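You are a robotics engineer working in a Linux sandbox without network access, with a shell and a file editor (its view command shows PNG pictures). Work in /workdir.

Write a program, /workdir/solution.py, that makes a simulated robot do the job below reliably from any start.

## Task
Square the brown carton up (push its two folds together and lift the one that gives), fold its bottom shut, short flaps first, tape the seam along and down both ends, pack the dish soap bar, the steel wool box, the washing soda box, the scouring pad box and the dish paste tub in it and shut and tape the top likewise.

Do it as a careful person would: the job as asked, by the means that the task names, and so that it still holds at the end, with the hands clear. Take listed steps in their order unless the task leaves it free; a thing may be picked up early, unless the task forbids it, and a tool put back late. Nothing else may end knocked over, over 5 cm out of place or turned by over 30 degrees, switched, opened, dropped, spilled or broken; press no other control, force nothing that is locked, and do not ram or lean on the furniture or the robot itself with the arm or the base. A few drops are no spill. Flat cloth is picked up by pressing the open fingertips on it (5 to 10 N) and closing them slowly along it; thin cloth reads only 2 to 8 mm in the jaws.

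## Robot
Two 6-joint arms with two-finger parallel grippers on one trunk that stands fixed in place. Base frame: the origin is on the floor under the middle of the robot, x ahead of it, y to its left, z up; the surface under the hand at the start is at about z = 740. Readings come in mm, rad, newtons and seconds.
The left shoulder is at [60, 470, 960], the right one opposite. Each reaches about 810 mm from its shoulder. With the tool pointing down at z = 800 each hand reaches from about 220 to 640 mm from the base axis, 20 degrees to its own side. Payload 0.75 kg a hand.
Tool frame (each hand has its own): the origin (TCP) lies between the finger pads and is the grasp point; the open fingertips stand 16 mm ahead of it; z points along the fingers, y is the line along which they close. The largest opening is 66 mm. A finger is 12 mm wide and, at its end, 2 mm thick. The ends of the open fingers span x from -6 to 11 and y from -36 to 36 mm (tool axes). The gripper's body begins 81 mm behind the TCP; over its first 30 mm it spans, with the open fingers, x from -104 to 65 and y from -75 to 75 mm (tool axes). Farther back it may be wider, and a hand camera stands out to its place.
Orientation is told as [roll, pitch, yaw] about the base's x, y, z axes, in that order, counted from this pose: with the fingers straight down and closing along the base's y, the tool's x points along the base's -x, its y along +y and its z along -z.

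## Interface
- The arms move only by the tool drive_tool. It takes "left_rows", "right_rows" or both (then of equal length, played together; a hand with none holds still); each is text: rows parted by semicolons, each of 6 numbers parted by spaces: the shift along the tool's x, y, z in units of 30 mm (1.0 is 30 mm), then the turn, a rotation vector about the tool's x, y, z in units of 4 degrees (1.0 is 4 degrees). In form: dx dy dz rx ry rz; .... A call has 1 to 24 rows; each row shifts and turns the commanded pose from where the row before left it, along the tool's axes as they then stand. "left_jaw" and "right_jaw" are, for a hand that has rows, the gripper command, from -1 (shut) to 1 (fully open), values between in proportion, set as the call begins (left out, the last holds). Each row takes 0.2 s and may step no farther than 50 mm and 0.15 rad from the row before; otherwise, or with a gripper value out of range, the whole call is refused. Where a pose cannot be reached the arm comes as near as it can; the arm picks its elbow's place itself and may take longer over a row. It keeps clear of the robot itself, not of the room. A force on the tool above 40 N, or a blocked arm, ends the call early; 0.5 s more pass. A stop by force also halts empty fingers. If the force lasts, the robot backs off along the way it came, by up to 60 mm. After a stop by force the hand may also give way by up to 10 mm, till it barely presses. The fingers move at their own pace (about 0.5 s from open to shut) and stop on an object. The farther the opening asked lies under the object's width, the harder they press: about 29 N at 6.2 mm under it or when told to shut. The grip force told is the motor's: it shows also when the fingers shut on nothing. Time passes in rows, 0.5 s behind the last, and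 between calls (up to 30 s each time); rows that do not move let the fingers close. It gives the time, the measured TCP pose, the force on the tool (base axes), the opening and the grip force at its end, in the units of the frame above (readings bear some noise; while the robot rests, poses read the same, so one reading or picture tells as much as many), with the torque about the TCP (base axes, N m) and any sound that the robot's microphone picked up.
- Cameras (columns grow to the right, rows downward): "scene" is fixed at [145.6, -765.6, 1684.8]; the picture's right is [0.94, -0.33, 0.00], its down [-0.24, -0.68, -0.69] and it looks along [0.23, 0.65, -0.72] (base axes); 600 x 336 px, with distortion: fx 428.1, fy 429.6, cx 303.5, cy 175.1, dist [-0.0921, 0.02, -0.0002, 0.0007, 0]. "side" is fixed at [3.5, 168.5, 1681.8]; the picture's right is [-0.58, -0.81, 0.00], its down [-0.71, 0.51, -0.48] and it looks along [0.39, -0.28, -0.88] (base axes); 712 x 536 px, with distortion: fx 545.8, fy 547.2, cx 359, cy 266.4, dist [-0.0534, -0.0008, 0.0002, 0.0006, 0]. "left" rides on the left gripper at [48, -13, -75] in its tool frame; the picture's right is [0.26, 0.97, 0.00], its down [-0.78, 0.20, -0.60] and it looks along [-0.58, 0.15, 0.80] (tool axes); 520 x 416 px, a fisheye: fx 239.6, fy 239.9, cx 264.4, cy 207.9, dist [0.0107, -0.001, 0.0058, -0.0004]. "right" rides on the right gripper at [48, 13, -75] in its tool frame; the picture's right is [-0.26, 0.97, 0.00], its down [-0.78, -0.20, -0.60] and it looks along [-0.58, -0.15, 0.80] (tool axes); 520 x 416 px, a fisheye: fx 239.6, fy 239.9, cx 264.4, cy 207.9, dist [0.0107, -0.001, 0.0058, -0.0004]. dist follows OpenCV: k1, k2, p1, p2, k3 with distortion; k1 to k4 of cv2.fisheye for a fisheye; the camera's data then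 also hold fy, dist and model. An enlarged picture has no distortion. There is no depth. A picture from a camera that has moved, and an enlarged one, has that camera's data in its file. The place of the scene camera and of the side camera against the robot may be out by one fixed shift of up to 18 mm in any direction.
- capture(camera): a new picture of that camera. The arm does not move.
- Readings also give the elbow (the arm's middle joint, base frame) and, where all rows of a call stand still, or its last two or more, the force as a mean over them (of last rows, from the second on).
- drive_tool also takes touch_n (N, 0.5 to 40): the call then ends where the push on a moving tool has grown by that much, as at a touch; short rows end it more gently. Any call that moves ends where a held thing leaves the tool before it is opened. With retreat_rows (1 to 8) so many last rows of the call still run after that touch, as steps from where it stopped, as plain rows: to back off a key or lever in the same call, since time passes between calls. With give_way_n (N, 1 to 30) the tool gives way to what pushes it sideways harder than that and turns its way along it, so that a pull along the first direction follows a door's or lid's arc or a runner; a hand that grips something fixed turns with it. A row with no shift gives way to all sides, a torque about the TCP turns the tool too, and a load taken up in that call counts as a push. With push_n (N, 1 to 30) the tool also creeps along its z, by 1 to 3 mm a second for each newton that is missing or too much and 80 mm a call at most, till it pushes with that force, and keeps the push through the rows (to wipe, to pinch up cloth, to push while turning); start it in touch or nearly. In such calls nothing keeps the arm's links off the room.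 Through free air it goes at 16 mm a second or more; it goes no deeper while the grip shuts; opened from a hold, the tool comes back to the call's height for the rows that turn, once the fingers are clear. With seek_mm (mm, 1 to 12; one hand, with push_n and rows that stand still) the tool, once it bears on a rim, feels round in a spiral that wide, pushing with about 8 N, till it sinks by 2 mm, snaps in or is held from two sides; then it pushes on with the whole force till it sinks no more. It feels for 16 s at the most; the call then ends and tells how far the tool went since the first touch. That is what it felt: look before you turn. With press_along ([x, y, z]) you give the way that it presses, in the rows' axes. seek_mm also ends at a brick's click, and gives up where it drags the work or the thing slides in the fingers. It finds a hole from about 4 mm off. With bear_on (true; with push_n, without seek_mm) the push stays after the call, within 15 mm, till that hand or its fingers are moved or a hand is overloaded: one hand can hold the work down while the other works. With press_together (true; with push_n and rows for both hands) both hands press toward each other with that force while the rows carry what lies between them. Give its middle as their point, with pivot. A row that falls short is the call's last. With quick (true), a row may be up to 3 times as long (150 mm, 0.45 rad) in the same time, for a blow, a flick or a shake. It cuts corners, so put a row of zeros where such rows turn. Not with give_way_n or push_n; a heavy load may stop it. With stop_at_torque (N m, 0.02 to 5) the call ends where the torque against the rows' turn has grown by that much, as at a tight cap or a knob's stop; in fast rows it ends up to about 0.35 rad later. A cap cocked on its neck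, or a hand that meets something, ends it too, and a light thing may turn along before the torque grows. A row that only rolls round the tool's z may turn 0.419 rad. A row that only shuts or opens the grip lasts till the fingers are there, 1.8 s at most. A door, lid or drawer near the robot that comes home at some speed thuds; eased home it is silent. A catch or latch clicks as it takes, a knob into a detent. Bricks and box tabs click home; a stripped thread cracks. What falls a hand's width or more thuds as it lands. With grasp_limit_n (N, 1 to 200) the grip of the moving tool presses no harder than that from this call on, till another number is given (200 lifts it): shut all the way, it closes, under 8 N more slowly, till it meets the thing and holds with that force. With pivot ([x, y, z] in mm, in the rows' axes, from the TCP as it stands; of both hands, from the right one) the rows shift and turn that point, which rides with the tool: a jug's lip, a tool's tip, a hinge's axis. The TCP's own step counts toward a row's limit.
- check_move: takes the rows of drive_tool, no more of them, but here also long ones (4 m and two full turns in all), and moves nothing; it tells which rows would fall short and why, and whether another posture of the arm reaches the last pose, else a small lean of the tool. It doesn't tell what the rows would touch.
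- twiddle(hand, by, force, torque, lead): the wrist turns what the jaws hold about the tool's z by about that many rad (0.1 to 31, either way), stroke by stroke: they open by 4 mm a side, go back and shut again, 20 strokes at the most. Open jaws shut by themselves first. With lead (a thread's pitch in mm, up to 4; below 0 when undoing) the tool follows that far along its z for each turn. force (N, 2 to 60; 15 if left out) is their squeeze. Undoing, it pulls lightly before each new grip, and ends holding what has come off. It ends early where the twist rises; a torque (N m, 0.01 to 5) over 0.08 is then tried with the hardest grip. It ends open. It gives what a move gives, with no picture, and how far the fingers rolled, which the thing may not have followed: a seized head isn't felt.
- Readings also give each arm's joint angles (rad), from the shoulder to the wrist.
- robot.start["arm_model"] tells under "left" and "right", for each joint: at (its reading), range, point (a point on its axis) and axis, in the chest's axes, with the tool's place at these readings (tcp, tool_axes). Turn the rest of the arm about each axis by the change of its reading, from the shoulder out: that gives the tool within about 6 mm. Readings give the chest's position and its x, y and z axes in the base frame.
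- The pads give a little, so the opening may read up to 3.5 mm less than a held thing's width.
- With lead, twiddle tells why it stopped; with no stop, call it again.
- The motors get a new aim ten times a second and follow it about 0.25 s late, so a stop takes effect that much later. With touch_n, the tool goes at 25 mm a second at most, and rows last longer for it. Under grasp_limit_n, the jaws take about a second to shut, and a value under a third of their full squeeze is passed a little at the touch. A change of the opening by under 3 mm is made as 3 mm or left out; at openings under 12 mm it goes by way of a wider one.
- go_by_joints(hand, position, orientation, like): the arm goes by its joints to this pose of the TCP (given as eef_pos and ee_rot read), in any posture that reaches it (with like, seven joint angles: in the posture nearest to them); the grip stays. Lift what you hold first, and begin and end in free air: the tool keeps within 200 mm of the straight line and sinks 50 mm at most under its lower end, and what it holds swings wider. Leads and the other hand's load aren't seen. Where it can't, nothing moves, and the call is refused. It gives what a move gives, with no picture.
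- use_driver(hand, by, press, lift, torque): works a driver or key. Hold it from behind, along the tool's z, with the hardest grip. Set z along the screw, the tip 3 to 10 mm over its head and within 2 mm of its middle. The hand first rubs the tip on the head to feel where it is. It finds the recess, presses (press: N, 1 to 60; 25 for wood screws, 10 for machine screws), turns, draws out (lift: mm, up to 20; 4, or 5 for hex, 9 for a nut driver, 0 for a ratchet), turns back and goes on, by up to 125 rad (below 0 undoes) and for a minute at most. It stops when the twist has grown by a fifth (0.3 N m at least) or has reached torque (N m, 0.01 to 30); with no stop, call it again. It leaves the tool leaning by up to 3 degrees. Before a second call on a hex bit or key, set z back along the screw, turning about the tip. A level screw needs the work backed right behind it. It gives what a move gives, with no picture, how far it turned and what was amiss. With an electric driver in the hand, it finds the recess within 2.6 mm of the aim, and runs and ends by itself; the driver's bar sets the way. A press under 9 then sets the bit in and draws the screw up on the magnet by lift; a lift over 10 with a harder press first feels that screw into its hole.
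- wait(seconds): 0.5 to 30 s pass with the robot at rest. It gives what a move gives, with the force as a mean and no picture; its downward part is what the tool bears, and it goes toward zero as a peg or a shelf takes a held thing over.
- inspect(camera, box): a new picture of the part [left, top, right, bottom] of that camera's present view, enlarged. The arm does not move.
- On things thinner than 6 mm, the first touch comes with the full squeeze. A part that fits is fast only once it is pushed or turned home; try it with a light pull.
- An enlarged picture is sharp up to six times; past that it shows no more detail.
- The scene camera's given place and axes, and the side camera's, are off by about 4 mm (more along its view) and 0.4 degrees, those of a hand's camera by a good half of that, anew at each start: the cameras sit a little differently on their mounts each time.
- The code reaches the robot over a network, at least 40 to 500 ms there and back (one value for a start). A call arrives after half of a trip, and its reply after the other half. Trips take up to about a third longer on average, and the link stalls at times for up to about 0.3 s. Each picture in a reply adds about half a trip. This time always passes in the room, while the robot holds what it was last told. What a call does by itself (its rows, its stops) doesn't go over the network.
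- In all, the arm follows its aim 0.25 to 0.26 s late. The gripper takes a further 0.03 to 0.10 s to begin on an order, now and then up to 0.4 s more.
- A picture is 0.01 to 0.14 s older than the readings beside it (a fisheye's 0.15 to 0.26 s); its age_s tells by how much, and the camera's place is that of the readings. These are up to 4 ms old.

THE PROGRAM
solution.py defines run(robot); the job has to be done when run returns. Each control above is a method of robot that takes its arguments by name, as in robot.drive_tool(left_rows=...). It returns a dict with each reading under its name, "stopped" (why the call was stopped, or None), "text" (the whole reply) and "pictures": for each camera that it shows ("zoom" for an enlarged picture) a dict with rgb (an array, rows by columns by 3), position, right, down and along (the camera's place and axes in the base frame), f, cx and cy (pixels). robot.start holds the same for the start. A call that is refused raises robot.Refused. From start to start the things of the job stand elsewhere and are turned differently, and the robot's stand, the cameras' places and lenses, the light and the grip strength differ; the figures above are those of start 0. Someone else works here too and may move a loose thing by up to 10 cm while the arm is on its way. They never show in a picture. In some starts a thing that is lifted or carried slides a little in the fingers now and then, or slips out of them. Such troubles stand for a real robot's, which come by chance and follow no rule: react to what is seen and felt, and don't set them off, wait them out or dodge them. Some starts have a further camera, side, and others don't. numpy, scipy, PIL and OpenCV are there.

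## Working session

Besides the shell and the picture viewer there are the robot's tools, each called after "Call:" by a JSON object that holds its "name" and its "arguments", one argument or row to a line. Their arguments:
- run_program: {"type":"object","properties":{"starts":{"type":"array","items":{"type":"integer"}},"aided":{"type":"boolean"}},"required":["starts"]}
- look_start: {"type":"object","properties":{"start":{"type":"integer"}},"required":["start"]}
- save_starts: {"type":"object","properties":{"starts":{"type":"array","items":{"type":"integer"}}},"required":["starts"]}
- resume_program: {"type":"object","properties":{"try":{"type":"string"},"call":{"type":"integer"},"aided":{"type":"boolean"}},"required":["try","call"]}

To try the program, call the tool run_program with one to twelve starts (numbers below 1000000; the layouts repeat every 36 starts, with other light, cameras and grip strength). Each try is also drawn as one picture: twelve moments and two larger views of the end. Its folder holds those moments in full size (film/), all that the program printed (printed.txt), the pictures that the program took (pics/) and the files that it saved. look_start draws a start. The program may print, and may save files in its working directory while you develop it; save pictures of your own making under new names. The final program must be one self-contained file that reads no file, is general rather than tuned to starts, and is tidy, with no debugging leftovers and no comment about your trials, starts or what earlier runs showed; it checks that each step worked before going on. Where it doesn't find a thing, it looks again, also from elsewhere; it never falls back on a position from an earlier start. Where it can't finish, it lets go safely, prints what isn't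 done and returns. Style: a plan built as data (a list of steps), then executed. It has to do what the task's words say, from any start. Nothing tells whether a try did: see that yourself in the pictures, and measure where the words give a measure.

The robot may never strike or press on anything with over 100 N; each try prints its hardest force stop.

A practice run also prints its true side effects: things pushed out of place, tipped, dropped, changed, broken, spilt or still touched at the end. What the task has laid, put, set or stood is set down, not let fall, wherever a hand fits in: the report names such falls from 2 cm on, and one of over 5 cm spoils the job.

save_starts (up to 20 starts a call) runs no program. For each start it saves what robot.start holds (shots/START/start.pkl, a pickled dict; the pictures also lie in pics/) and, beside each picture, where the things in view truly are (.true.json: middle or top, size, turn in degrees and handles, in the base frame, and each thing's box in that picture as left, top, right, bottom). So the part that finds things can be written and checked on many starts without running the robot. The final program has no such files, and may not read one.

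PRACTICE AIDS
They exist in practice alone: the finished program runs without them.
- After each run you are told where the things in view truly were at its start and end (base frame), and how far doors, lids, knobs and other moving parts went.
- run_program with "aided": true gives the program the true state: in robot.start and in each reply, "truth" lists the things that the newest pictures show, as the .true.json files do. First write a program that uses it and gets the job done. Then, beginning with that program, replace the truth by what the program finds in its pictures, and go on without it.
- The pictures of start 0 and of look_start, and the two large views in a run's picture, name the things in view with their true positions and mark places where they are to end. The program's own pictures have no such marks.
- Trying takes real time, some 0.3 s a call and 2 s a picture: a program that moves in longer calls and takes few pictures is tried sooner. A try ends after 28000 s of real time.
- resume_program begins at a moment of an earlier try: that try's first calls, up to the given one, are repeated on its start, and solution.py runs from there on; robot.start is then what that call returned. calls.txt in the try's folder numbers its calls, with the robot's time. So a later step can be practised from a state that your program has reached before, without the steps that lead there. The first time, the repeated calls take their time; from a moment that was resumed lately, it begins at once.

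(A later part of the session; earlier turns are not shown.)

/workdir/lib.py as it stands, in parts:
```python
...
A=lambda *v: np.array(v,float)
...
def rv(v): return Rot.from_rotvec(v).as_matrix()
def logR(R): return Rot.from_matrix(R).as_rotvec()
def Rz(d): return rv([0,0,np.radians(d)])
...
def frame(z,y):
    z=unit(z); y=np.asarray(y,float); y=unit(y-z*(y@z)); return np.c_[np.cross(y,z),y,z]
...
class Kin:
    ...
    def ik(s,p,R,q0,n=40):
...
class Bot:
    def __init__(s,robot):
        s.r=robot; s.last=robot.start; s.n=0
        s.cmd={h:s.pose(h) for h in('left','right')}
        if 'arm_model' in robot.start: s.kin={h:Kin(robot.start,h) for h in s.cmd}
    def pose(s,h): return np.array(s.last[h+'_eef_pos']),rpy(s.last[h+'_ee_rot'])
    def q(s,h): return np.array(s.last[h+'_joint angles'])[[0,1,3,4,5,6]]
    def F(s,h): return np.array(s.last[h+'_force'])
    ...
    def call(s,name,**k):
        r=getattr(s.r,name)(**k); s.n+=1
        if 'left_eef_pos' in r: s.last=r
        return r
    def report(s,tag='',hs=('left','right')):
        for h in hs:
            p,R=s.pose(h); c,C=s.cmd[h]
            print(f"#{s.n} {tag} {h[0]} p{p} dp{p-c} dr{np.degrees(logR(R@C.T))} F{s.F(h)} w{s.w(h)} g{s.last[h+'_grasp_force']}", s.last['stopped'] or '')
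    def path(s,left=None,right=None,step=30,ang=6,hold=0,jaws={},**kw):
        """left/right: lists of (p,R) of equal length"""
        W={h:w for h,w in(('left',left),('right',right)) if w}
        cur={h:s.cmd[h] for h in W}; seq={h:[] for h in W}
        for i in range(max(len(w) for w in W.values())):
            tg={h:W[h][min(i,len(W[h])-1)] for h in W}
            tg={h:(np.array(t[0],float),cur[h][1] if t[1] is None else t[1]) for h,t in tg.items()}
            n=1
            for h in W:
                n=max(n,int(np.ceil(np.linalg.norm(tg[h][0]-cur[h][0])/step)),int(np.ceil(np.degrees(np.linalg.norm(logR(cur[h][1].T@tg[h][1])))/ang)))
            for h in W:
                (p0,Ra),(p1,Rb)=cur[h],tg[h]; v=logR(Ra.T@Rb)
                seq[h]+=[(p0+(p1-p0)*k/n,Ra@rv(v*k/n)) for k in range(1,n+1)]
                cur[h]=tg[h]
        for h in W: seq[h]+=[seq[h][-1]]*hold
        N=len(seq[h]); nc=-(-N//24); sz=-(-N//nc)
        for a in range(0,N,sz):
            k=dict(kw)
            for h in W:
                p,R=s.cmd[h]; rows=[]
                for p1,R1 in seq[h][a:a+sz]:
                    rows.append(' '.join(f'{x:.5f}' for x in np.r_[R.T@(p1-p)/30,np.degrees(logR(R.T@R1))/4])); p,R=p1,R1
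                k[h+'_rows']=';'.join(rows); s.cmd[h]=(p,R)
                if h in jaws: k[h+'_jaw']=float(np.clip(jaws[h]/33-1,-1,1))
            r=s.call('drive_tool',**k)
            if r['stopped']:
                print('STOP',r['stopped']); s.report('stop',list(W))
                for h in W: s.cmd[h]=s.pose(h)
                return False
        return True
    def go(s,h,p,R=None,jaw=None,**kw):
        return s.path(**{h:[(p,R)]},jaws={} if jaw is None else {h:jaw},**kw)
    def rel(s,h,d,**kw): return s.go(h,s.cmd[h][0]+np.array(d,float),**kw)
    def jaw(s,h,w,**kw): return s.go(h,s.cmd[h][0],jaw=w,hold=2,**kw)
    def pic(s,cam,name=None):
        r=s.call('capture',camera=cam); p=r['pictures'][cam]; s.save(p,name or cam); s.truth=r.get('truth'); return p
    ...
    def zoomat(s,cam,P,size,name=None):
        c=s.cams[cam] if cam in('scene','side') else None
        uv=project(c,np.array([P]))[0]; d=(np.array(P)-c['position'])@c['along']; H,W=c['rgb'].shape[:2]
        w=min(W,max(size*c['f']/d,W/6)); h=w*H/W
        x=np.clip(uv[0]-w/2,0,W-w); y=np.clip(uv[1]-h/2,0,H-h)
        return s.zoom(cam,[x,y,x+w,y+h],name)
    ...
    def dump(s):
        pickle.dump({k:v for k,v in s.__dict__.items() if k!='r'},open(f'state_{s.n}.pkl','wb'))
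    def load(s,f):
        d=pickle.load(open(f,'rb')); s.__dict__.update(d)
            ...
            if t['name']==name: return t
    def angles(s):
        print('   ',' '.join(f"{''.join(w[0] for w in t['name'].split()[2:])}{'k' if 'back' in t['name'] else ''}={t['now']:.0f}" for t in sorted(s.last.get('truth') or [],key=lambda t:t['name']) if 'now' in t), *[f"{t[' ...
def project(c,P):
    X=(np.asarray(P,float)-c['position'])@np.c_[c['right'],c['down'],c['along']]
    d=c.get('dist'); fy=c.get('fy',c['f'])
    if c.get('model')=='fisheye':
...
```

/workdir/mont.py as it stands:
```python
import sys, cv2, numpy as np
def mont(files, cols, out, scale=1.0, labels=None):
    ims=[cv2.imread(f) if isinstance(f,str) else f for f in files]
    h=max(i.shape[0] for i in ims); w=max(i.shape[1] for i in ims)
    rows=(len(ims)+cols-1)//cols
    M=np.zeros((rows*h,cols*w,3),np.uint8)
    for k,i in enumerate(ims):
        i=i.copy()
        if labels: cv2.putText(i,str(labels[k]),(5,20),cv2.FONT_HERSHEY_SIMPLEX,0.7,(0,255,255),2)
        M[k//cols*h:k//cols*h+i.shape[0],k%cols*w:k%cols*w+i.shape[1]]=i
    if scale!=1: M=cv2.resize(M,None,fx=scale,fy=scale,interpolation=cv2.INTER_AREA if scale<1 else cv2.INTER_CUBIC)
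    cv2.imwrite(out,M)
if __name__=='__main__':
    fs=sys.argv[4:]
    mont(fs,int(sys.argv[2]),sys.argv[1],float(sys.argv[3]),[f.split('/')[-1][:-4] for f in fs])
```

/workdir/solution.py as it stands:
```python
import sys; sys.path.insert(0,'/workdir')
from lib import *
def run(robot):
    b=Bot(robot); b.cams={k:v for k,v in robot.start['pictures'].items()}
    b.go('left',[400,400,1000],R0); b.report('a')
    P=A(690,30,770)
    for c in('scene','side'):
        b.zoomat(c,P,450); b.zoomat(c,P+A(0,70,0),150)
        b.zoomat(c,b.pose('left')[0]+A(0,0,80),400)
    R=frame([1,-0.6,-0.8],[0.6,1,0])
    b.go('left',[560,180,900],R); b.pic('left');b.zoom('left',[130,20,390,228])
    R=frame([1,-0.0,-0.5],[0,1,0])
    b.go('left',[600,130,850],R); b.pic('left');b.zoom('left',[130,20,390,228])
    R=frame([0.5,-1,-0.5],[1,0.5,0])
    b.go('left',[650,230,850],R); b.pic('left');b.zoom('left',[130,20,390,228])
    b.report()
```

View /workdir/v/a.png

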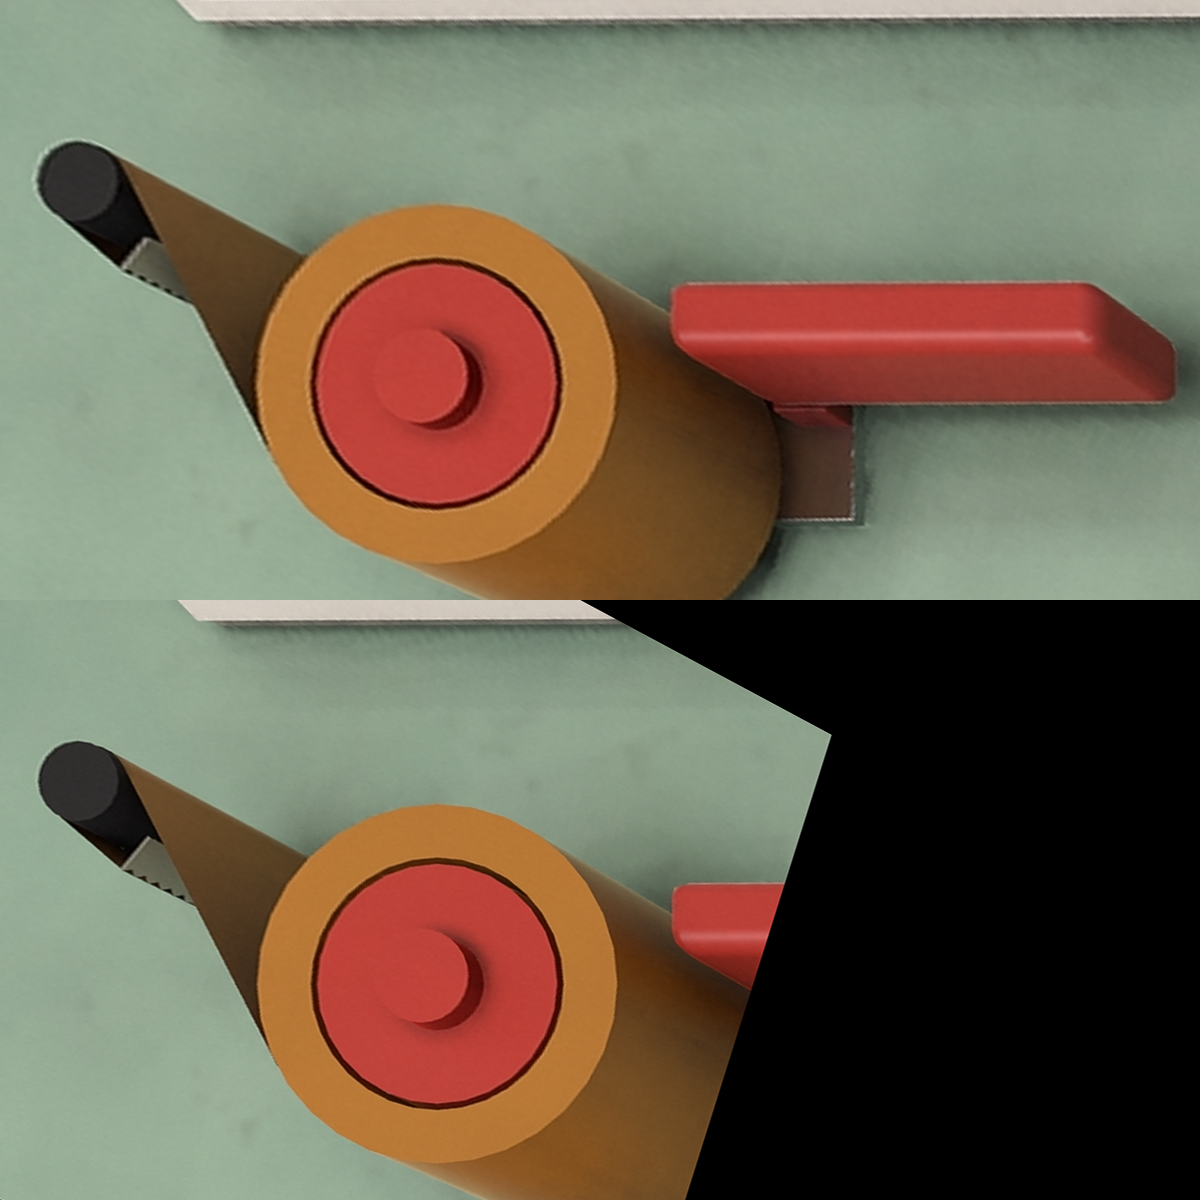

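```bash
cd /workdir
cat > camerr.py <<'E'
from lib import *
import json
from scipy.optimize import least_squares
for s in range(0,36,2):
    d=pickle.load(open(f'shots/{s}/start.pkl','rb')); out=[]
    for cam in('left','right','scene','side'):
        c=d['pictures'][cam]; T=[t for t in json.load(open(f'shots/{s}/pics/000_{cam}.true.json'))['things'] if 'size' in t and len(t['size'])==3 and 'box' in t and 'shirt' not in t['name'] and 'tub' not in t['name'] and 'gun' not in t['name']]
        H,W=c['rgb'].shape[:2]
        T=[t for t in T if t['box'][0]>1 and t['box'][1]>1 and t['box'][2]<W-2 and t['box'][3]<H-2]
        if len(T)<4: continue
        def res(x):
            R=rv(x[:3]); cc=dict(c,position=c['position']+x[3:],right=R@c['right'],down=R@c['down'],along=R@c['along']); r=[]
            for t in T:
                P=np.array([[i,j,k] for i in(-.5,.5) for j in(-.5,.5) for k in(-.5,.5)])*t['size']@Rz(t['yaw']).T+t['centre']
                uv=project(cc,P); r+=list(np.r_[uv.min(0),uv.max(0)]-t['box'])
            return np.r_[r,x[3:]/30]
        o=least_squares(res,np.zeros(6),x_scale=[.01]*3+[5]*3)
        if cam in('left','right'):
            p=np.array(d[cam+'_eef_pos']); tc=c['position']+o.x[3:]+rv(o.x[:3])@(p-c['position'])-p
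            out.append(f"{cam} n{len(T)} rot{np.degrees(o.x[:3])} tcp{tc} rms{np.sqrt(np.mean(o.fun**2)):.1f}")
        else:
            p=A(450,0,760); tc=c['position']+o.x[3:]+rv(o.x[:3])@(p-c['position'])-p
            out.append(f"{cam} {tc}")
    print(s,' | '.join(out))
E
python3 camerr.py
```

```text
0 scene [  5.1 -19.6  -4.1] | side [ 19.9 -31.3 -10.9]
2 right n4 rot[ 0.6  3.9 -1. ] tcp[-7.  -4.4  0.2] rms0.5 | scene [ 1.2  1.5 29.9] | side [ 17.4 -10.8  12. ]
4 right n4 rot[-7.1 -9.   4.1] tcp[-40.7  38.8 -16. ] rms7.1 | scene [-10.7   4.5  -0.8] | side [ 19.1 -28.9  10.9]
6 right n4 rot[ 0.1 -0.5 -0.5] tcp[-4.6  1.8 -0.1] rms0.7 | scene [ 0.4  1.7 40.3] | side [3.5 8.8 9.8]
8 scene [ 10.  -11.8  -3.1] | side [ 33.5 -23.5 -21.8]
10 left n4 rot[ 9.5 -6.1  8.1] tcp[-34.9 -74.7 -17.2] rms8.3 | scene [-9.1 18.7  0.8] | side [ 0.8 13.7  6.6]
12 left n4 rot[ 31.   13.6 -11.1] tcp[ 120.7 -170.7  143.5] rms10.7 | scene [-3.4  3.3 41.4] | side [-0.1 -6.3 -2.5]
14 right n4 rot[-0.7 -3.3  0.5] tcp[-7.5 12.2  0.2] rms0.6 | scene [-22.4  -6.8  -4.7] | side [-21.6  -1.1  -3.3]
16 left n4 rot[21.9 -4.   6.6] tcp[ -57.3 -164.1   34.6] rms9.5 | scene [  0.2 -39.7 -17.9] | side [-22.  -27.1  21.7]
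18 scene [ 4.8 13.   0.1] | side [ -2.1 -47.8  15.2]
20 side [ 36.5 -14.5  26.5]
22 scene [-23.1 -11.   79.9] | side [ 12.2 -22.   19.4]
24 right n4 rot[-0.5 -2.1 -1.5] tcp[ 4.6 -6.6 -0.5] rms0.3 | scene [ -2.  -13.8  -7.5] | side [ -9.4 -11.6  43.9]
26 right n4 rot[-4.3 -4.9  3.4] tcp[-2.2 26.3 -3.8] rms0.7 | scene [  7.  -21.2 113.1] | side [4.4 7.2 5.4]
28 right n4 rot[-0.6 -3.1  3.6] tcp[-1.  -0.  -2.9] rms0.6 | side [-55.2 -24.9  65.8]
30 right n4 rot[ 1.3 -0.2  3.6] tcp[-11.4  -4.9  -4.2] rms0.7 | side [ -1.9 -19.2  20.3]
32 left n4 rot[12.5 -5.9  5.6] tcp[ -33.  -117.6   -8.3] rms8.4 | right n4 rot[-1.  -0.7 -1.3] tcp[ 0.9  0.3 -5.7] rms1.0 | scene [-26.3 -20.9 100.6] | side [-15.8  -7.1  -1.4]
34 left n4 rot[ 24.8 -26.1  14.6] tcp[-153.7 -210.7  -45.7] rms6.5 | right n4 rot[-0.6 -3.  -0.3] tcp[-4.6 11.5 -2.6] rms0.4 | scene [-20.8  10.5  42.4] | side [-13.5   4.    3.4]
```

```bash
cd /workdir; python3 - <<'E'
from lib import *
for s in range(36):
    d=pickle.load(open(f'shots/{s}/start.pkl','rb')); print(s,[(k,d['pictures'][k]['position'].round().tolist(),d['pictures'][k]['f']) for k in('scene','side')])
E
python3 mont.py v/a.png 3 0.8 shots/{17,20,26}/pics/000_side.png shots/{17,20,26}/pics/000_scene.png
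```

```text
0 [('scene', [146.0, -766.0, 1685.0], 428.1), ('side', [4.0, 168.0, 1682.0], 545.8)]
1 [('scene', [180.0, -726.0, 1690.0], 428.1), ('side', [-94.0, -1290.0, 2138.0], 682.6)]
2 [('scene', [255.0, 675.0, 1438.0], 360.1), ('side', [776.0, -521.0, 1437.0], 512.7)]
3 [('scene', [371.0, 651.0, 1323.0], 388.0), ('side', [252.0, -745.0, 1446.0], 558.4)]
4 [('scene', [81.0, 245.0, 1595.0], 334.6), ('side', [713.0, 431.0, 1436.0], 584.6)]
5 [('scene', [414.0, 581.0, 1395.0], 372.5), ('side', [254.0, -976.0, 1618.0], 682.6)]
6 [('scene', [224.0, 636.0, 1408.0], 390.5), ('side', [61.0, 1236.0, 1827.0], 682.6)]
7 [('scene', [159.0, -877.0, 1793.0], 428.1), ('side', [330.0, 486.0, 1536.0], 525.9)]
8 [('scene', [173.0, -828.0, 1627.0], 428.1), ('side', [-30.0, 262.0, 1624.0], 627.9)]
9 [('scene', [-123.0, 380.0, 1865.0], 428.1), ('side', [150.0, -778.0, 1864.0], 682.6)]
10 [('scene', [136.0, -668.0, 1704.0], 428.1), ('side', [303.0, 355.0, 1702.0], 426.9)]
11 [('scene', [63.0, 907.0, 1529.0], 428.1), ('side', [31.0, -988.0, 1529.0], 682.6)]
12 [('scene', [424.0, 607.0, 1388.0], 344.3), ('side', [452.0, -998.0, 1516.0], 682.6)]
13 [('scene', [148.0, 707.0, 1336.0], 399.7), ('side', [-107.0, 1307.0, 1707.0], 682.6)]
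14 [('scene', [31.0, 1013.0, 1560.0], 428.1), ('side', [-237.0, 1729.0, 2035.0], 682.6)]
15 [('scene', [18.0, -690.0, 1658.0], 329.3), ('side', [346.0, 426.0, 1657.0], 449.8)]
16 [('scene', [151.0, 877.0, 1549.0], 428.1), ('side', [-267.0, -1274.0, 2091.0], 682.6)]
17 [('scene', [330.0, 498.0, 1512.0], 366.3), ('side', [293.0, -798.0, 1364.0], 551.7)]
18 [('scene', [-327.0, 469.0, 1702.0], 428.1), ('side', [-26.0, -1426.0, 2050.0], 682.6)]
19 [('scene', [307.0, 611.0, 1381.0], 368.1), ('side', [142.0, -1041.0, 1576.0], 682.6)]
20 [('scene', [256.0, 715.0, 1771.0], 428.1), ('side', [822.0, 499.0, 1380.0], 578.2)]
21 [('scene', [67.0, 697.0, 1331.0], 426.2), ('side', [-476.0, -923.0, 1922.0], 682.6)]
22 [('scene', [241.0, 495.0, 1506.0], 327.3), ('side', [833.0, 403.0, 1506.0], 467.0)]
23 [('scene', [18.0, 295.0, 1562.0], 323.8), ('side', [17.0, 856.0, 2138.0], 682.6)]
24 [('scene', [220.0, -604.0, 1484.0], 428.1), ('side', [283.0, 630.0, 1513.0], 517.9)]
25 [('scene', [-111.0, 341.0, 1540.0], 370.0), ('side', [116.0, -798.0, 1694.0], 482.5)]
26 [('scene', [365.0, 643.0, 1406.0], 373.1), ('side', [60.0, -961.0, 1610.0], 682.6)]
27 [('scene', [395.0, 532.0, 1369.0], 331.6), ('side', [-339.0, 1371.0, 2116.0], 682.6)]
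28 [('scene', [139.0, 714.0, 1762.0], 428.1), ('side', [24.0, -459.0, 1570.0], 601.0)]
29 [('scene', [392.0, 644.0, 1416.0], 388.5), ('side', [115.0, -986.0, 1619.0], 682.6)]
30 [('scene', [-144.0, -870.0, 2177.0], 428.1), ('side', [681.0, 384.0, 1584.0], 528.3)]
31 [('scene', [248.0, 622.0, 1406.0], 297.3), ('side', [16.0, 1675.0, 2037.0], 682.6)]
32 [('scene', [406.0, 639.0, 1430.0], 394.6), ('side', [109.0, -942.0, 1642.0], 682.6)]
33 [('scene', [272.0, -796.0, 1666.0], 428.1), ('side', [331.0, 639.0, 1422.0], 454.2)]
34 [('scene', [354.0, 632.0, 1533.0], 340.5), ('side', [205.0, -829.0, 1781.0], 682.6)]
35 [('scene', [212.0, -740.0, 1387.0], 428.1), ('side', [9.0, -1326.0, 1808.0], 682.6)]
```

View /workdir/v/a.png

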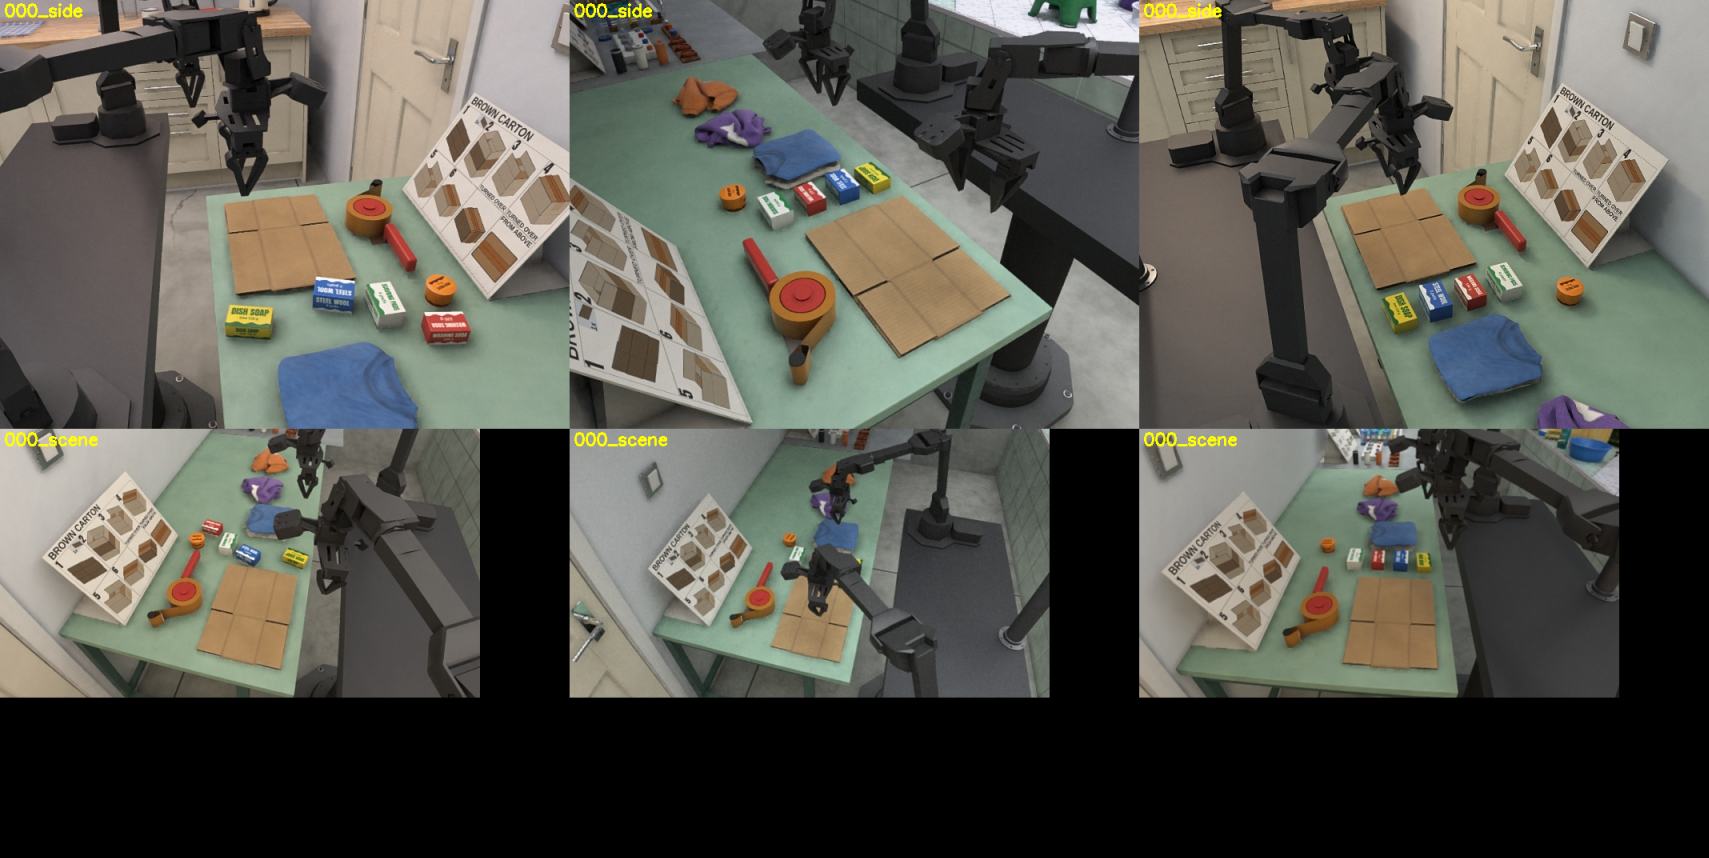

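```bash
cd /workdir; python3 - <<'E'
s=open('lib.py').read()
s=s.replace("""        N=len(seq[h]); nc""","""        for h in W:
            q=s.q(h); m=9; worst=0; dq=0
            for p1,R1 in seq[h]:
                q1,e=s.kin[h].ik(p1,R1,q); dq=max(dq,np.abs(q1-q).max()); q=q1; m=min(m,abs(q[4])); worst=max(worst,e)
            if m<0.15 or worst>1 or dq>0.5: print(f'IKWARN #{s.n+1} {h} minq5 {m:.2f} err {worst:.0f} dq {dq:.2f} q',np.round(q,2).tolist())
        N=len(seq[h]); nc""")
s=s.replace("""        if 'left_eef_pos' in r: s.last=r
""","""        if 'left_eef_pos' in r: s.last=r
        ex=[l for l in r['text'].split('\\n') if not l.startswith(('t:','left_','right_','chest','left joints','right joints','truth')) and 'of its own' not in l and l.strip()]
        if ex: print(f'  [{s.n}]',' | '.join(ex)[:300])
""")
s=s.replace("""        if 'arm_model' in robot.start: s.kin={h:Kin(robot.start,h) for h in s.cmd}""","""        if 'arm_model' in robot.start: s.kin={h:Kin(robot.start,h) for h in s.cmd}; s.cams=dict(robot.start['pictures'])""")
s=s.replace("""    def angles(s):
""","""    def angles(s):
        T=s.truth or []; nm=lambda n:''.join({'left':'L','right':'R','front':'F','back':'K','top':'t','bottom':'b','wall':'w','flap':''}[w] for w in n.split()[2:])
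        print('   ',' '.join(f"{nm(t['name'])}={t['now']:.0f}" for t in sorted(T,key=lambda t:t['name'][-6:]+t['name']) if 'now' in t), *[f"{t['name'].split()[-1]}{t['centre']} yaw{t.get('yaw')} tilt{t.get('tilt')}" for t in T if t['name'] in('brown carton','red tape gun')])
    def old(s):
""")
open('lib.py','w').write(s)
E
cat > solution.py <<'E'
import sys; sys.path.insert(0,'/workdir')
from lib import *
def run(robot):
    b=Bot(robot); C=A(441,0,800)
    def see(): b.zoomat('side',C,520); b.angles()
    RL=frame([0.2,-0.5,-1],[1,0,0]); RR=frame([0.2,0.5,-1],[-1,0,0])
    RL=frame([0.,-0.5,-1],[1,0,0]); RR=frame([0.,0.5,-1],[-1,0,0])
    b.path(left=[([441,195,800],RL)],right=[([441,-197,800],RR)],jaws={'left':50,'right':50}); b.report()
    b.go('left',[441,195,740],step=5,touch_n=8); b.report('touch',['left'])
    b.go('right',[441,-197,740],step=5,touch_n=8); b.report('touch',['right'])
    see()
    b.rel('left',[0,0,2]); b.rel('right',[0,0,2]); b.report()
    zl=b.cmd['left'][0][2]; zr=b.cmd['right'][0][2]
    b.path(left=[([441,182,zl],RL)],right=[([441,-180,zr],RR)],step=4); b.report(); see()
    for a0,a1 in((0,20),(20,45),(45,90),(90,120)):
        pts=[([441,-36-140*np.cos(np.radians(a)),zr+140*np.sin(np.radians(a))*0.9],RR) for a in np.linspace(a0,a1,6)[1:]]
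        b.path(right=pts,step=8); b.report(str(a1)); see()
    b.rel('right',[0,-100,0],step=8); see()
    b.rel('right',[0,-60,60],step=8); see()
    b.call('wait',seconds=10); see()
    b.dump()
E
```

```text
(no output)
```

Call:
{"name": "run_program", "arguments": {
  "starts": [20],
  "aided": true
}}

```text
start 20: the program ran to its end; ended at 42 s after 22 calls; force stops 0; side effects: none; picture: runs/007_start20/film.png
truly, at the start (base frame, mm): brown carton middle [441.0, 70.0, 742.0], turned -90.0 degrees; dish soap bar middle [344.0, -255.0, 755.0], turned -88.0 degrees; brown carton inside top [396.0, 70.0, 813.0], turned -90.0 degrees; steel wool box middle [425.0, -255.0, 760.0], turned -92.0 degrees; washing soda box middle [506.0, -255.0, 758.0], turned -89.0 degrees; scouring pad box middle [587.0, -255.0, 759.0], turned -91.0 degrees; dish paste tub middle [650.0, -343.0, 759.0], turned -104.0 degrees; brown carton left wall middle [441.0, 100.0, 748.0], turned to 2.0 degrees (shut 90.0, open 0.0); brown carton left bottom flap middle [359.0, 100.0, 748.0], turned to 0.0 degrees (shut 90.0, open 0.0); folded blue t-shirt middle [461.0, -424.0, 770.0], turned -89.0 degrees; brown carton front bottom flap middle [355.0, 70.0, 742.0], turned to 0.0 degrees (shut 90.0, open 0.0); folded cream t-shirt middle [467.0, -419.0, 750.0], turned -91.0 degrees; brown carton left top flap middle [523.0, 100.0, 748.0], turned to 0.0 degrees (shut 90.0, open 0.0); brown carton front top flap middle [527.0, 70.0, 742.0], turned to 0.0 degrees (shut 90.0, open 0.0); brown carton back wall middle [441.0, -70.0, 751.0], turned to 178.0 degrees (shut 90.0, open 0.0); brown carton back bottom flap middle [355.0, -70.0, 751.0], turned to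 0.0 degrees (shut 90.0, open 0.0)
truly, at the end (base frame, mm): brown carton middle [441.0, 70.0, 742.0], turned -90.0 degrees; dish soap bar middle [344.0, -255.0, 755.0], turned -88.0 degrees; brown carton inside top [396.0, 70.0, 813.0], turned -90.0 degrees; steel wool box middle [424.0, -257.0, 760.0], turned -91.0 degrees; washing soda box middle [506.0, -255.0, 758.0], turned -89.0 degrees; scouring pad box middle [587.0, -255.0, 759.0], turned -91.0 degrees; dish paste tub middle [650.0, -343.0, 759.0], turned -104.0 degrees; brown carton left wall middle [441.0, 100.0, 748.0], turned to 2.0 degrees (shut 90.0, open 0.0); brown carton left bottom flap middle [359.0, 100.0, 748.0], turned to 0.0 degrees (shut 90.0, open 0.0); brown carton left top flap middle [523.0, 100.0, 748.0], turned to 0.0 degrees (shut 90.0, open 0.0); brown carton front bottom flap middle [355.0, 70.0, 742.0], turned to 0.0 degrees (shut 90.0, open 0.0); brown carton front top flap middle [527.0, 70.0, 742.0], turned to 0.0 degrees (shut 90.0, open 0.0); brown carton right wall middle [441.0, -100.0, 744.0], turned to 2.0 degrees (shut 90.0, open 0.0); brown carton back wall middle [441.0, -70.0, 751.0], turned to 178.0 degrees (shut 90.0, open 0.0); brown carton right bottom flap middle [359.0, -100.0, 744.0], turned to -0.0 degrees (shut 90.0, open 0.0); brown carton right top flap middle [523.0, -100.0, 744.0], turned to -0.0 degrees (shut 90.0, open 0.0)
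truly, parts that move: brown carton left wall turns from 90 (shut) to 0 (open) degrees: 2 at the start, 2 to 2 on the way, 2 at the end; brown carton left bottom flap turns from 90 (shut) to 0 (open) degrees: 0 at the start, 0 to 0 on the way, 0 at the end; brown carton front bottom flap turns from 90 (shut) to 0 (open) degrees: 0 at the start, 0 to 0 on the way, 0 at the end; brown carton left top flap turns from 90 (shut) to 0 (open) degrees: 0 at the start, 0 to 0 on the way, 0 at the end; brown carton front top flap turns from 90 (shut) to 0 (open) degrees: 0 at the start, 0 to 0 on the way, 0 at the end; brown carton back wall turns from 90 (shut) to 0 (open) degrees: 178 at the start, 178 to 178 on the way, 178 at the end; brown carton back bottom flap turns from 90 (shut) to 0 (open) degrees: 0 at the start, 0 to 0 on the way, 0 at the end; brown carton right wall turns from 90 (shut) to 0 (open) degrees: 2 at the start, 2 to 2 on the way, 2 at the end
 4.2 25. ] dr[ 0.6 -0.3 -0.9] F[ 2.7  1.5 -2.4] w50.1 g0.0 stopped in row 11 (right hand): the force on the tool changed by as much as was asked; the commanded pose now lies on the row's line, as far along as the tool got
#3 touch r p[ 442.4 -192.8  765. ] dp[0. 0. 0.] dr[0. 0. 0.] F[ 2.7  1.5 -2.4] w50.1 g0.0 stopped in row 11 (right hand): the force on the tool changed by as much as was asked; the commanded pose now lies on the row's line, as far along as the tool got
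    Kw=178 Kb=0 Fb=0 Lb=0 Rb=-0 Kt=0 Lt=0 Lw=2 Rw=2 carton[441.0, 70.0, 742.0] yaw-90.0 tilt0
#6  l p[440.2 192.1 762.4] dp[-0.2  0.  -2. ] dr[ 0.2 -0.1 -0.1] F[-0.2 -1.2  0. ] w50.1 g0.0 
#6  r p[ 441.6 -193.6  764.7] dp[-0.8 -0.8 -2.3] dr[-0.1  0.4  0. ] F[ 0.4  1.  -3.1] w50.1 g0.0 
#7  l p[438.7 183.9 764.4] dp[-2.3  1.9  0. ] dr[0.4 0.2 0. ] F[-3.6  3.3  1. ] w50.1 g0.1 
#7  r p[ 440.9 -183.9  768.7] dp[-0.1 -3.9  1.7] dr[ 0.  -0.1 -0.2] F[-4.9 -2.2 -0.1] w50.1 g0.0 
    Kw=178 Kb=0 Fb=0 Lb=0 Rb=-0 Kt=0 Lt=0 Lw=2 Rw=2 carton[441.0, 70.0, 742.0] yaw-90.0 tilt0
#9 20 l p[439.3 183.2 765. ] dp[-1.7  1.2  0.6] dr[ 0.4 -0.  -0.1] F[-3.6  2.6  0.9] w50.1 g0.1 
#9 20 r p[ 436.8 -173.3  798.6] dp[ -4.2  -5.7 -11.5] dr[-0.8  1.2 -0.3] F[-0.5  0.4 -4.4] w50.1 g0.1 
    Kw=178 Kb=0 Fb=0 Lb=0 Rb=-0 Ft=0 Lt=0 Lw=2 Rw=2 carton[441.0, 70.0, 742.0] yaw-90.0 tilt0
#11 45 l p[439.8 182.8 765.2] dp[-1.2  0.8  0.8] dr[ 0.3 -0.1 -0.1] F[-2.8  1.2  0.3] w50.1 g0.0 
#11 45 r p[ 438.4 -139.9  844.3] dp[ -2.6  -4.9 -11.8] dr[-0.9  1.2 -0.2] F[ 0.  -0.4 -4.2] w50.1 g0.0 
    Kw=178 Kb=0 Fb=0 Lb=0 Rb=-0 Ft=0 Lt=0 Lw=2 Rw=2 carton[441.0, 70.0, 742.0] yaw-90.0 tilt0
#13 90 l p[440.2 182.4 765.5] dp[-0.8  0.4  1.1] dr[ 0.3 -0.2 -0.1] F[-2.4  0.5  1.3] w50.1 g0.1 
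#13 90 r p[440.2 -39.9 900.1] dp[-0.8 -3.9  7.1] dr[ 0.  -0.7 -0.2] F[-7.1 -6.4 -0.1] w50.1 g0.1 
    Kw=178 Kb=0 Fb=0 Lb=0 Kt=0 Ft=0 Lt=0 Lw=2 Rw=2 carton[441.0, 70.0, 742.0] yaw-90.0 tilt0
#15 120 l p[440.4 182.2 765.6] dp[-0.6  0.2  1.2] dr[ 0.3 -0.3 -0.2] F[-1.2  0.6  0.2] w50.1 g0.0 
#15 120 r p[443.2  29.8 881.1] dp[ 2.2 -4.2  5. ] dr[-0.1 -0.6 -0.2] F[ -9.  -10.3  -1. ] w50.1 g0.1 
    Kw=178 Kb=0 Fb=0 Lb=0 Kt=0 Ft=0 Lt=0 Lw=2 Rw=2 carton[441.0, 70.0, 742.0] yaw-90.0 tilt0
    Kw=178 Kb=0 Fb=0 Lb=0 Kt=0 Ft=0 Lt=0 Lw=2 Rw=2 carton[441.0, 70.0, 742.0] yaw-90.0 tilt0
    Kw=178 Kb=0 Fb=0 Lb=0 Rb=-0 Ft=0 Lt=0 Lw=2 Rw=2 carton[441.0, 70.0, 742.0] yaw-90.0 tilt0
    Kw=178 Kb=0 Fb=0 Lb=0 Rb=-0 Ft=0 Lt=0 Lw=2 Rw=2 carton[441.0, 70.0, 742.0] yaw-90.0 tilt0
```

```bash
cd /workdir; head -14 runs/007_start20/printed.txt | cut -c1-330; python3 mont.py v/a.png 2 1 runs/007_start20/00[48]_zside.png
```

```text
#1  l p[442.2 191.9 808.1] dp[ 1.2 -3.1  8.1] dr[-0.5 -0.6  0. ] F[-2.4  0.5  1.1] w50.1 g0.1 
#1  r p[ 440.2 -197.8  803.4] dp[-0.8 -0.8  3.4] dr[-0.1 -0.3 -0.1] F[-5.8 -2.8  1.3] w50.1 g0.0 
  [2] stopped in row 11 (left hand): the force on the tool changed by as much as was asked; the commanded pose now lies on the row's line, as far along as the tool got
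STOP stopped in row 11 (left hand): the force on the tool changed by as much as was asked; the commanded pose now lies on the row's line, as far along as the tool got
#2 stop l p[440.4 192.1 762.4] dp[-0.6 -2.9 22.4] dr[-0.5  0.1 -0.1] F[-1.8  1.8  4.4] w49.8 g0.0 stopped in row 11 (left hand): the force on the tool changed by as much as was asked; the commanded pose now lies on the row's line, as far along as the tool got
#2 touch l p[440.4 192.1 762.4] dp[0. 0. 0.] dr[0. 0. 0.] F[-1.8  1.8  4.4] w49.8 g0.0 stopped in row 11 (left hand): the force on the tool changed by as much as was asked; the commanded pose now lies on the row's line, as far along as the tool got
  [3] stopped in row 11 (right hand): the force on the tool changed by as much as was asked; the commanded pose now lies on the row's line, as far along as the tool got
STOP stopped in row 11 (right hand): the force on the tool changed by as much as was asked; the commanded pose now lies on the row's line, as far along as the tool got
#3 stop r p[ 442.4 -192.8  765. ] dp[ 1.4  4.2 25. ] dr[ 0.6 -0.3 -0.9] F[ 2.7  1.5 -2.4] w50.1 g0.0 stopped in row 11 (right hand): the force on the tool changed by as much as was asked; the commanded pose now lies on the row's line, as far along as the tool got
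#3 touch r p[ 442.4 -192.8  765. ] dp[0. 0. 0.] dr[0. 0. 0.] F[ 2.7  1.5 -2.4] w50.1 g0.0 stopped in row 11 (right hand): the force on the tool changed by as much as was asked; the commanded pose now lies on the row's line, as far along as the tool got
    Kw=178 Kb=0 Fb=0 Lb=0 Rb=-0 Kt=0 Lt=0 Lw=2 Rw=2 carton[441.0, 70.0, 742.0] yaw-90.0 tilt0
#6  l p[440.2 192.1 762.4] dp[-0.2  0.  -2. ] dr[ 0.2 -0.1 -0.1] F[-0.2 -1.2  0. ] w50.1 g0.0 
#6  r p[ 441.6 -193.6  764.7] dp[-0.8 -0.8 -2.3] dr[-0.1  0.4  0. ] F[ 0.4  1.  -3.1] w50.1 g0.0 
#7  l p[438.7 183.9 764.4] dp[-2.3  1.9  0. ] dr[0.4 0.2 0. ] F[-3.6  3.3  1. ] w50.1 g0.1 
```

View /workdir/v/a.png

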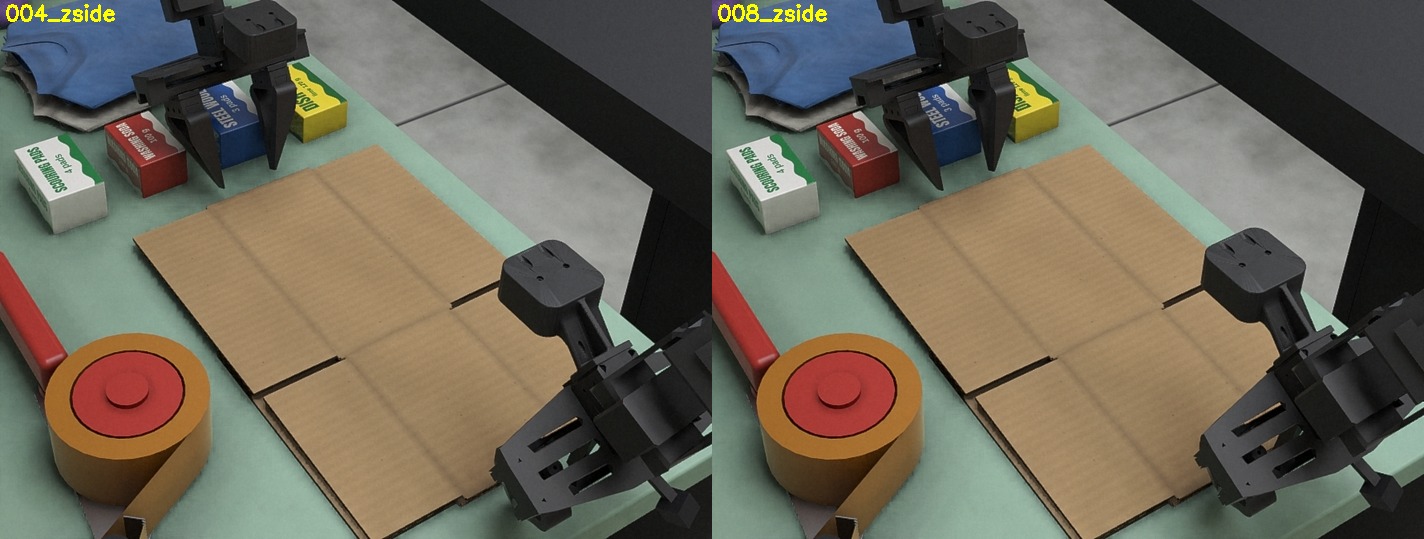

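```bash
cd /workdir; python3 - <<'E'
s=open('lib.py').read()
s=s.replace("""            if r['stopped']:
                print('STOP',r['stopped']); s.report('stop',list(W))
                for h in W: s.cmd[h]=s.pose(h)
                return False""","""            if r['stopped']:
                for h in W:
                    pts=[c0[h]]+seq[h][a:a+sz]; p=s.pose(h)[0]; best=None
                    for (pa,Ra),(pb,Rb) in zip(pts,pts[1:]):
                        d=pb-pa; t=np.clip((p-pa)@d/max(d@d,1e-6),0,1); c=pa+t*d; e=np.linalg.norm(c-p)
                        if best is None or e<best[0]: best=(e,c,Ra@rv(t*logR(Ra.T@Rb)))
                    s.cmd[h]=best[1:]
                s.report('stop',list(W))
                return False
            with open('moves.pkl','ab') as f: pickle.dump((s.n,{h:[c0[h]]+seq[h][a:a+sz] for h in W},{h:(s.q(h),s.pose(h),s.F(h)) for h in W}),f)""")
s=s.replace("""            k=dict(kw)
""","""            k=dict(kw); c0=dict(s.cmd)
""")
s=s.replace(""", s.last['stopped'] or '')""",")").replace("[:300])","[:110])")
open('lib.py','w').write(s)
E
cat > solution.py <<'E'
import sys; sys.path.insert(0,'/workdir')
from lib import *
def run(robot):
    b=Bot(robot); C=A(441,0,800)
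    def see(): b.zoomat('side',C,520); b.angles()
    RL=frame([0.,-0.3,-1],[1,0,0]); RR=frame([0.,0.15,-1],[-1,0,0])
    b.path(left=[([441,195,800],RL)],right=[([441,-187,800],RR)],jaws={'left':50,'right':50})
    b.go('left',[441,195,735],step=5,touch_n=10)
    b.go('right',[441,-187,735],step=5,touch_n=10)
    see()
    zl=b.cmd['left'][0][2]; zr=b.cmd['right'][0][2]-2
    b.path(left=[([441,178,zl],RL)],right=[([441,-174,zr],RR)],step=4); b.report(); see()
    for a0,a1 in((0,20),(20,45),(45,90),(90,120)):
        pts=[([441,-30-140*np.cos(np.radians(a)),zr+140*np.sin(np.radians(a))*0.9],RR) for a in np.linspace(a0,a1,6)[1:]]
        b.path(right=pts,step=8); b.report(str(a1)); see()
    b.rel('right',[0,-100,0],step=8); see()
    b.rel('right',[0,-60,60],step=8); see()
    b.call('wait',seconds=10); see()
    b.dump()
E
```

```text
(no output)
```

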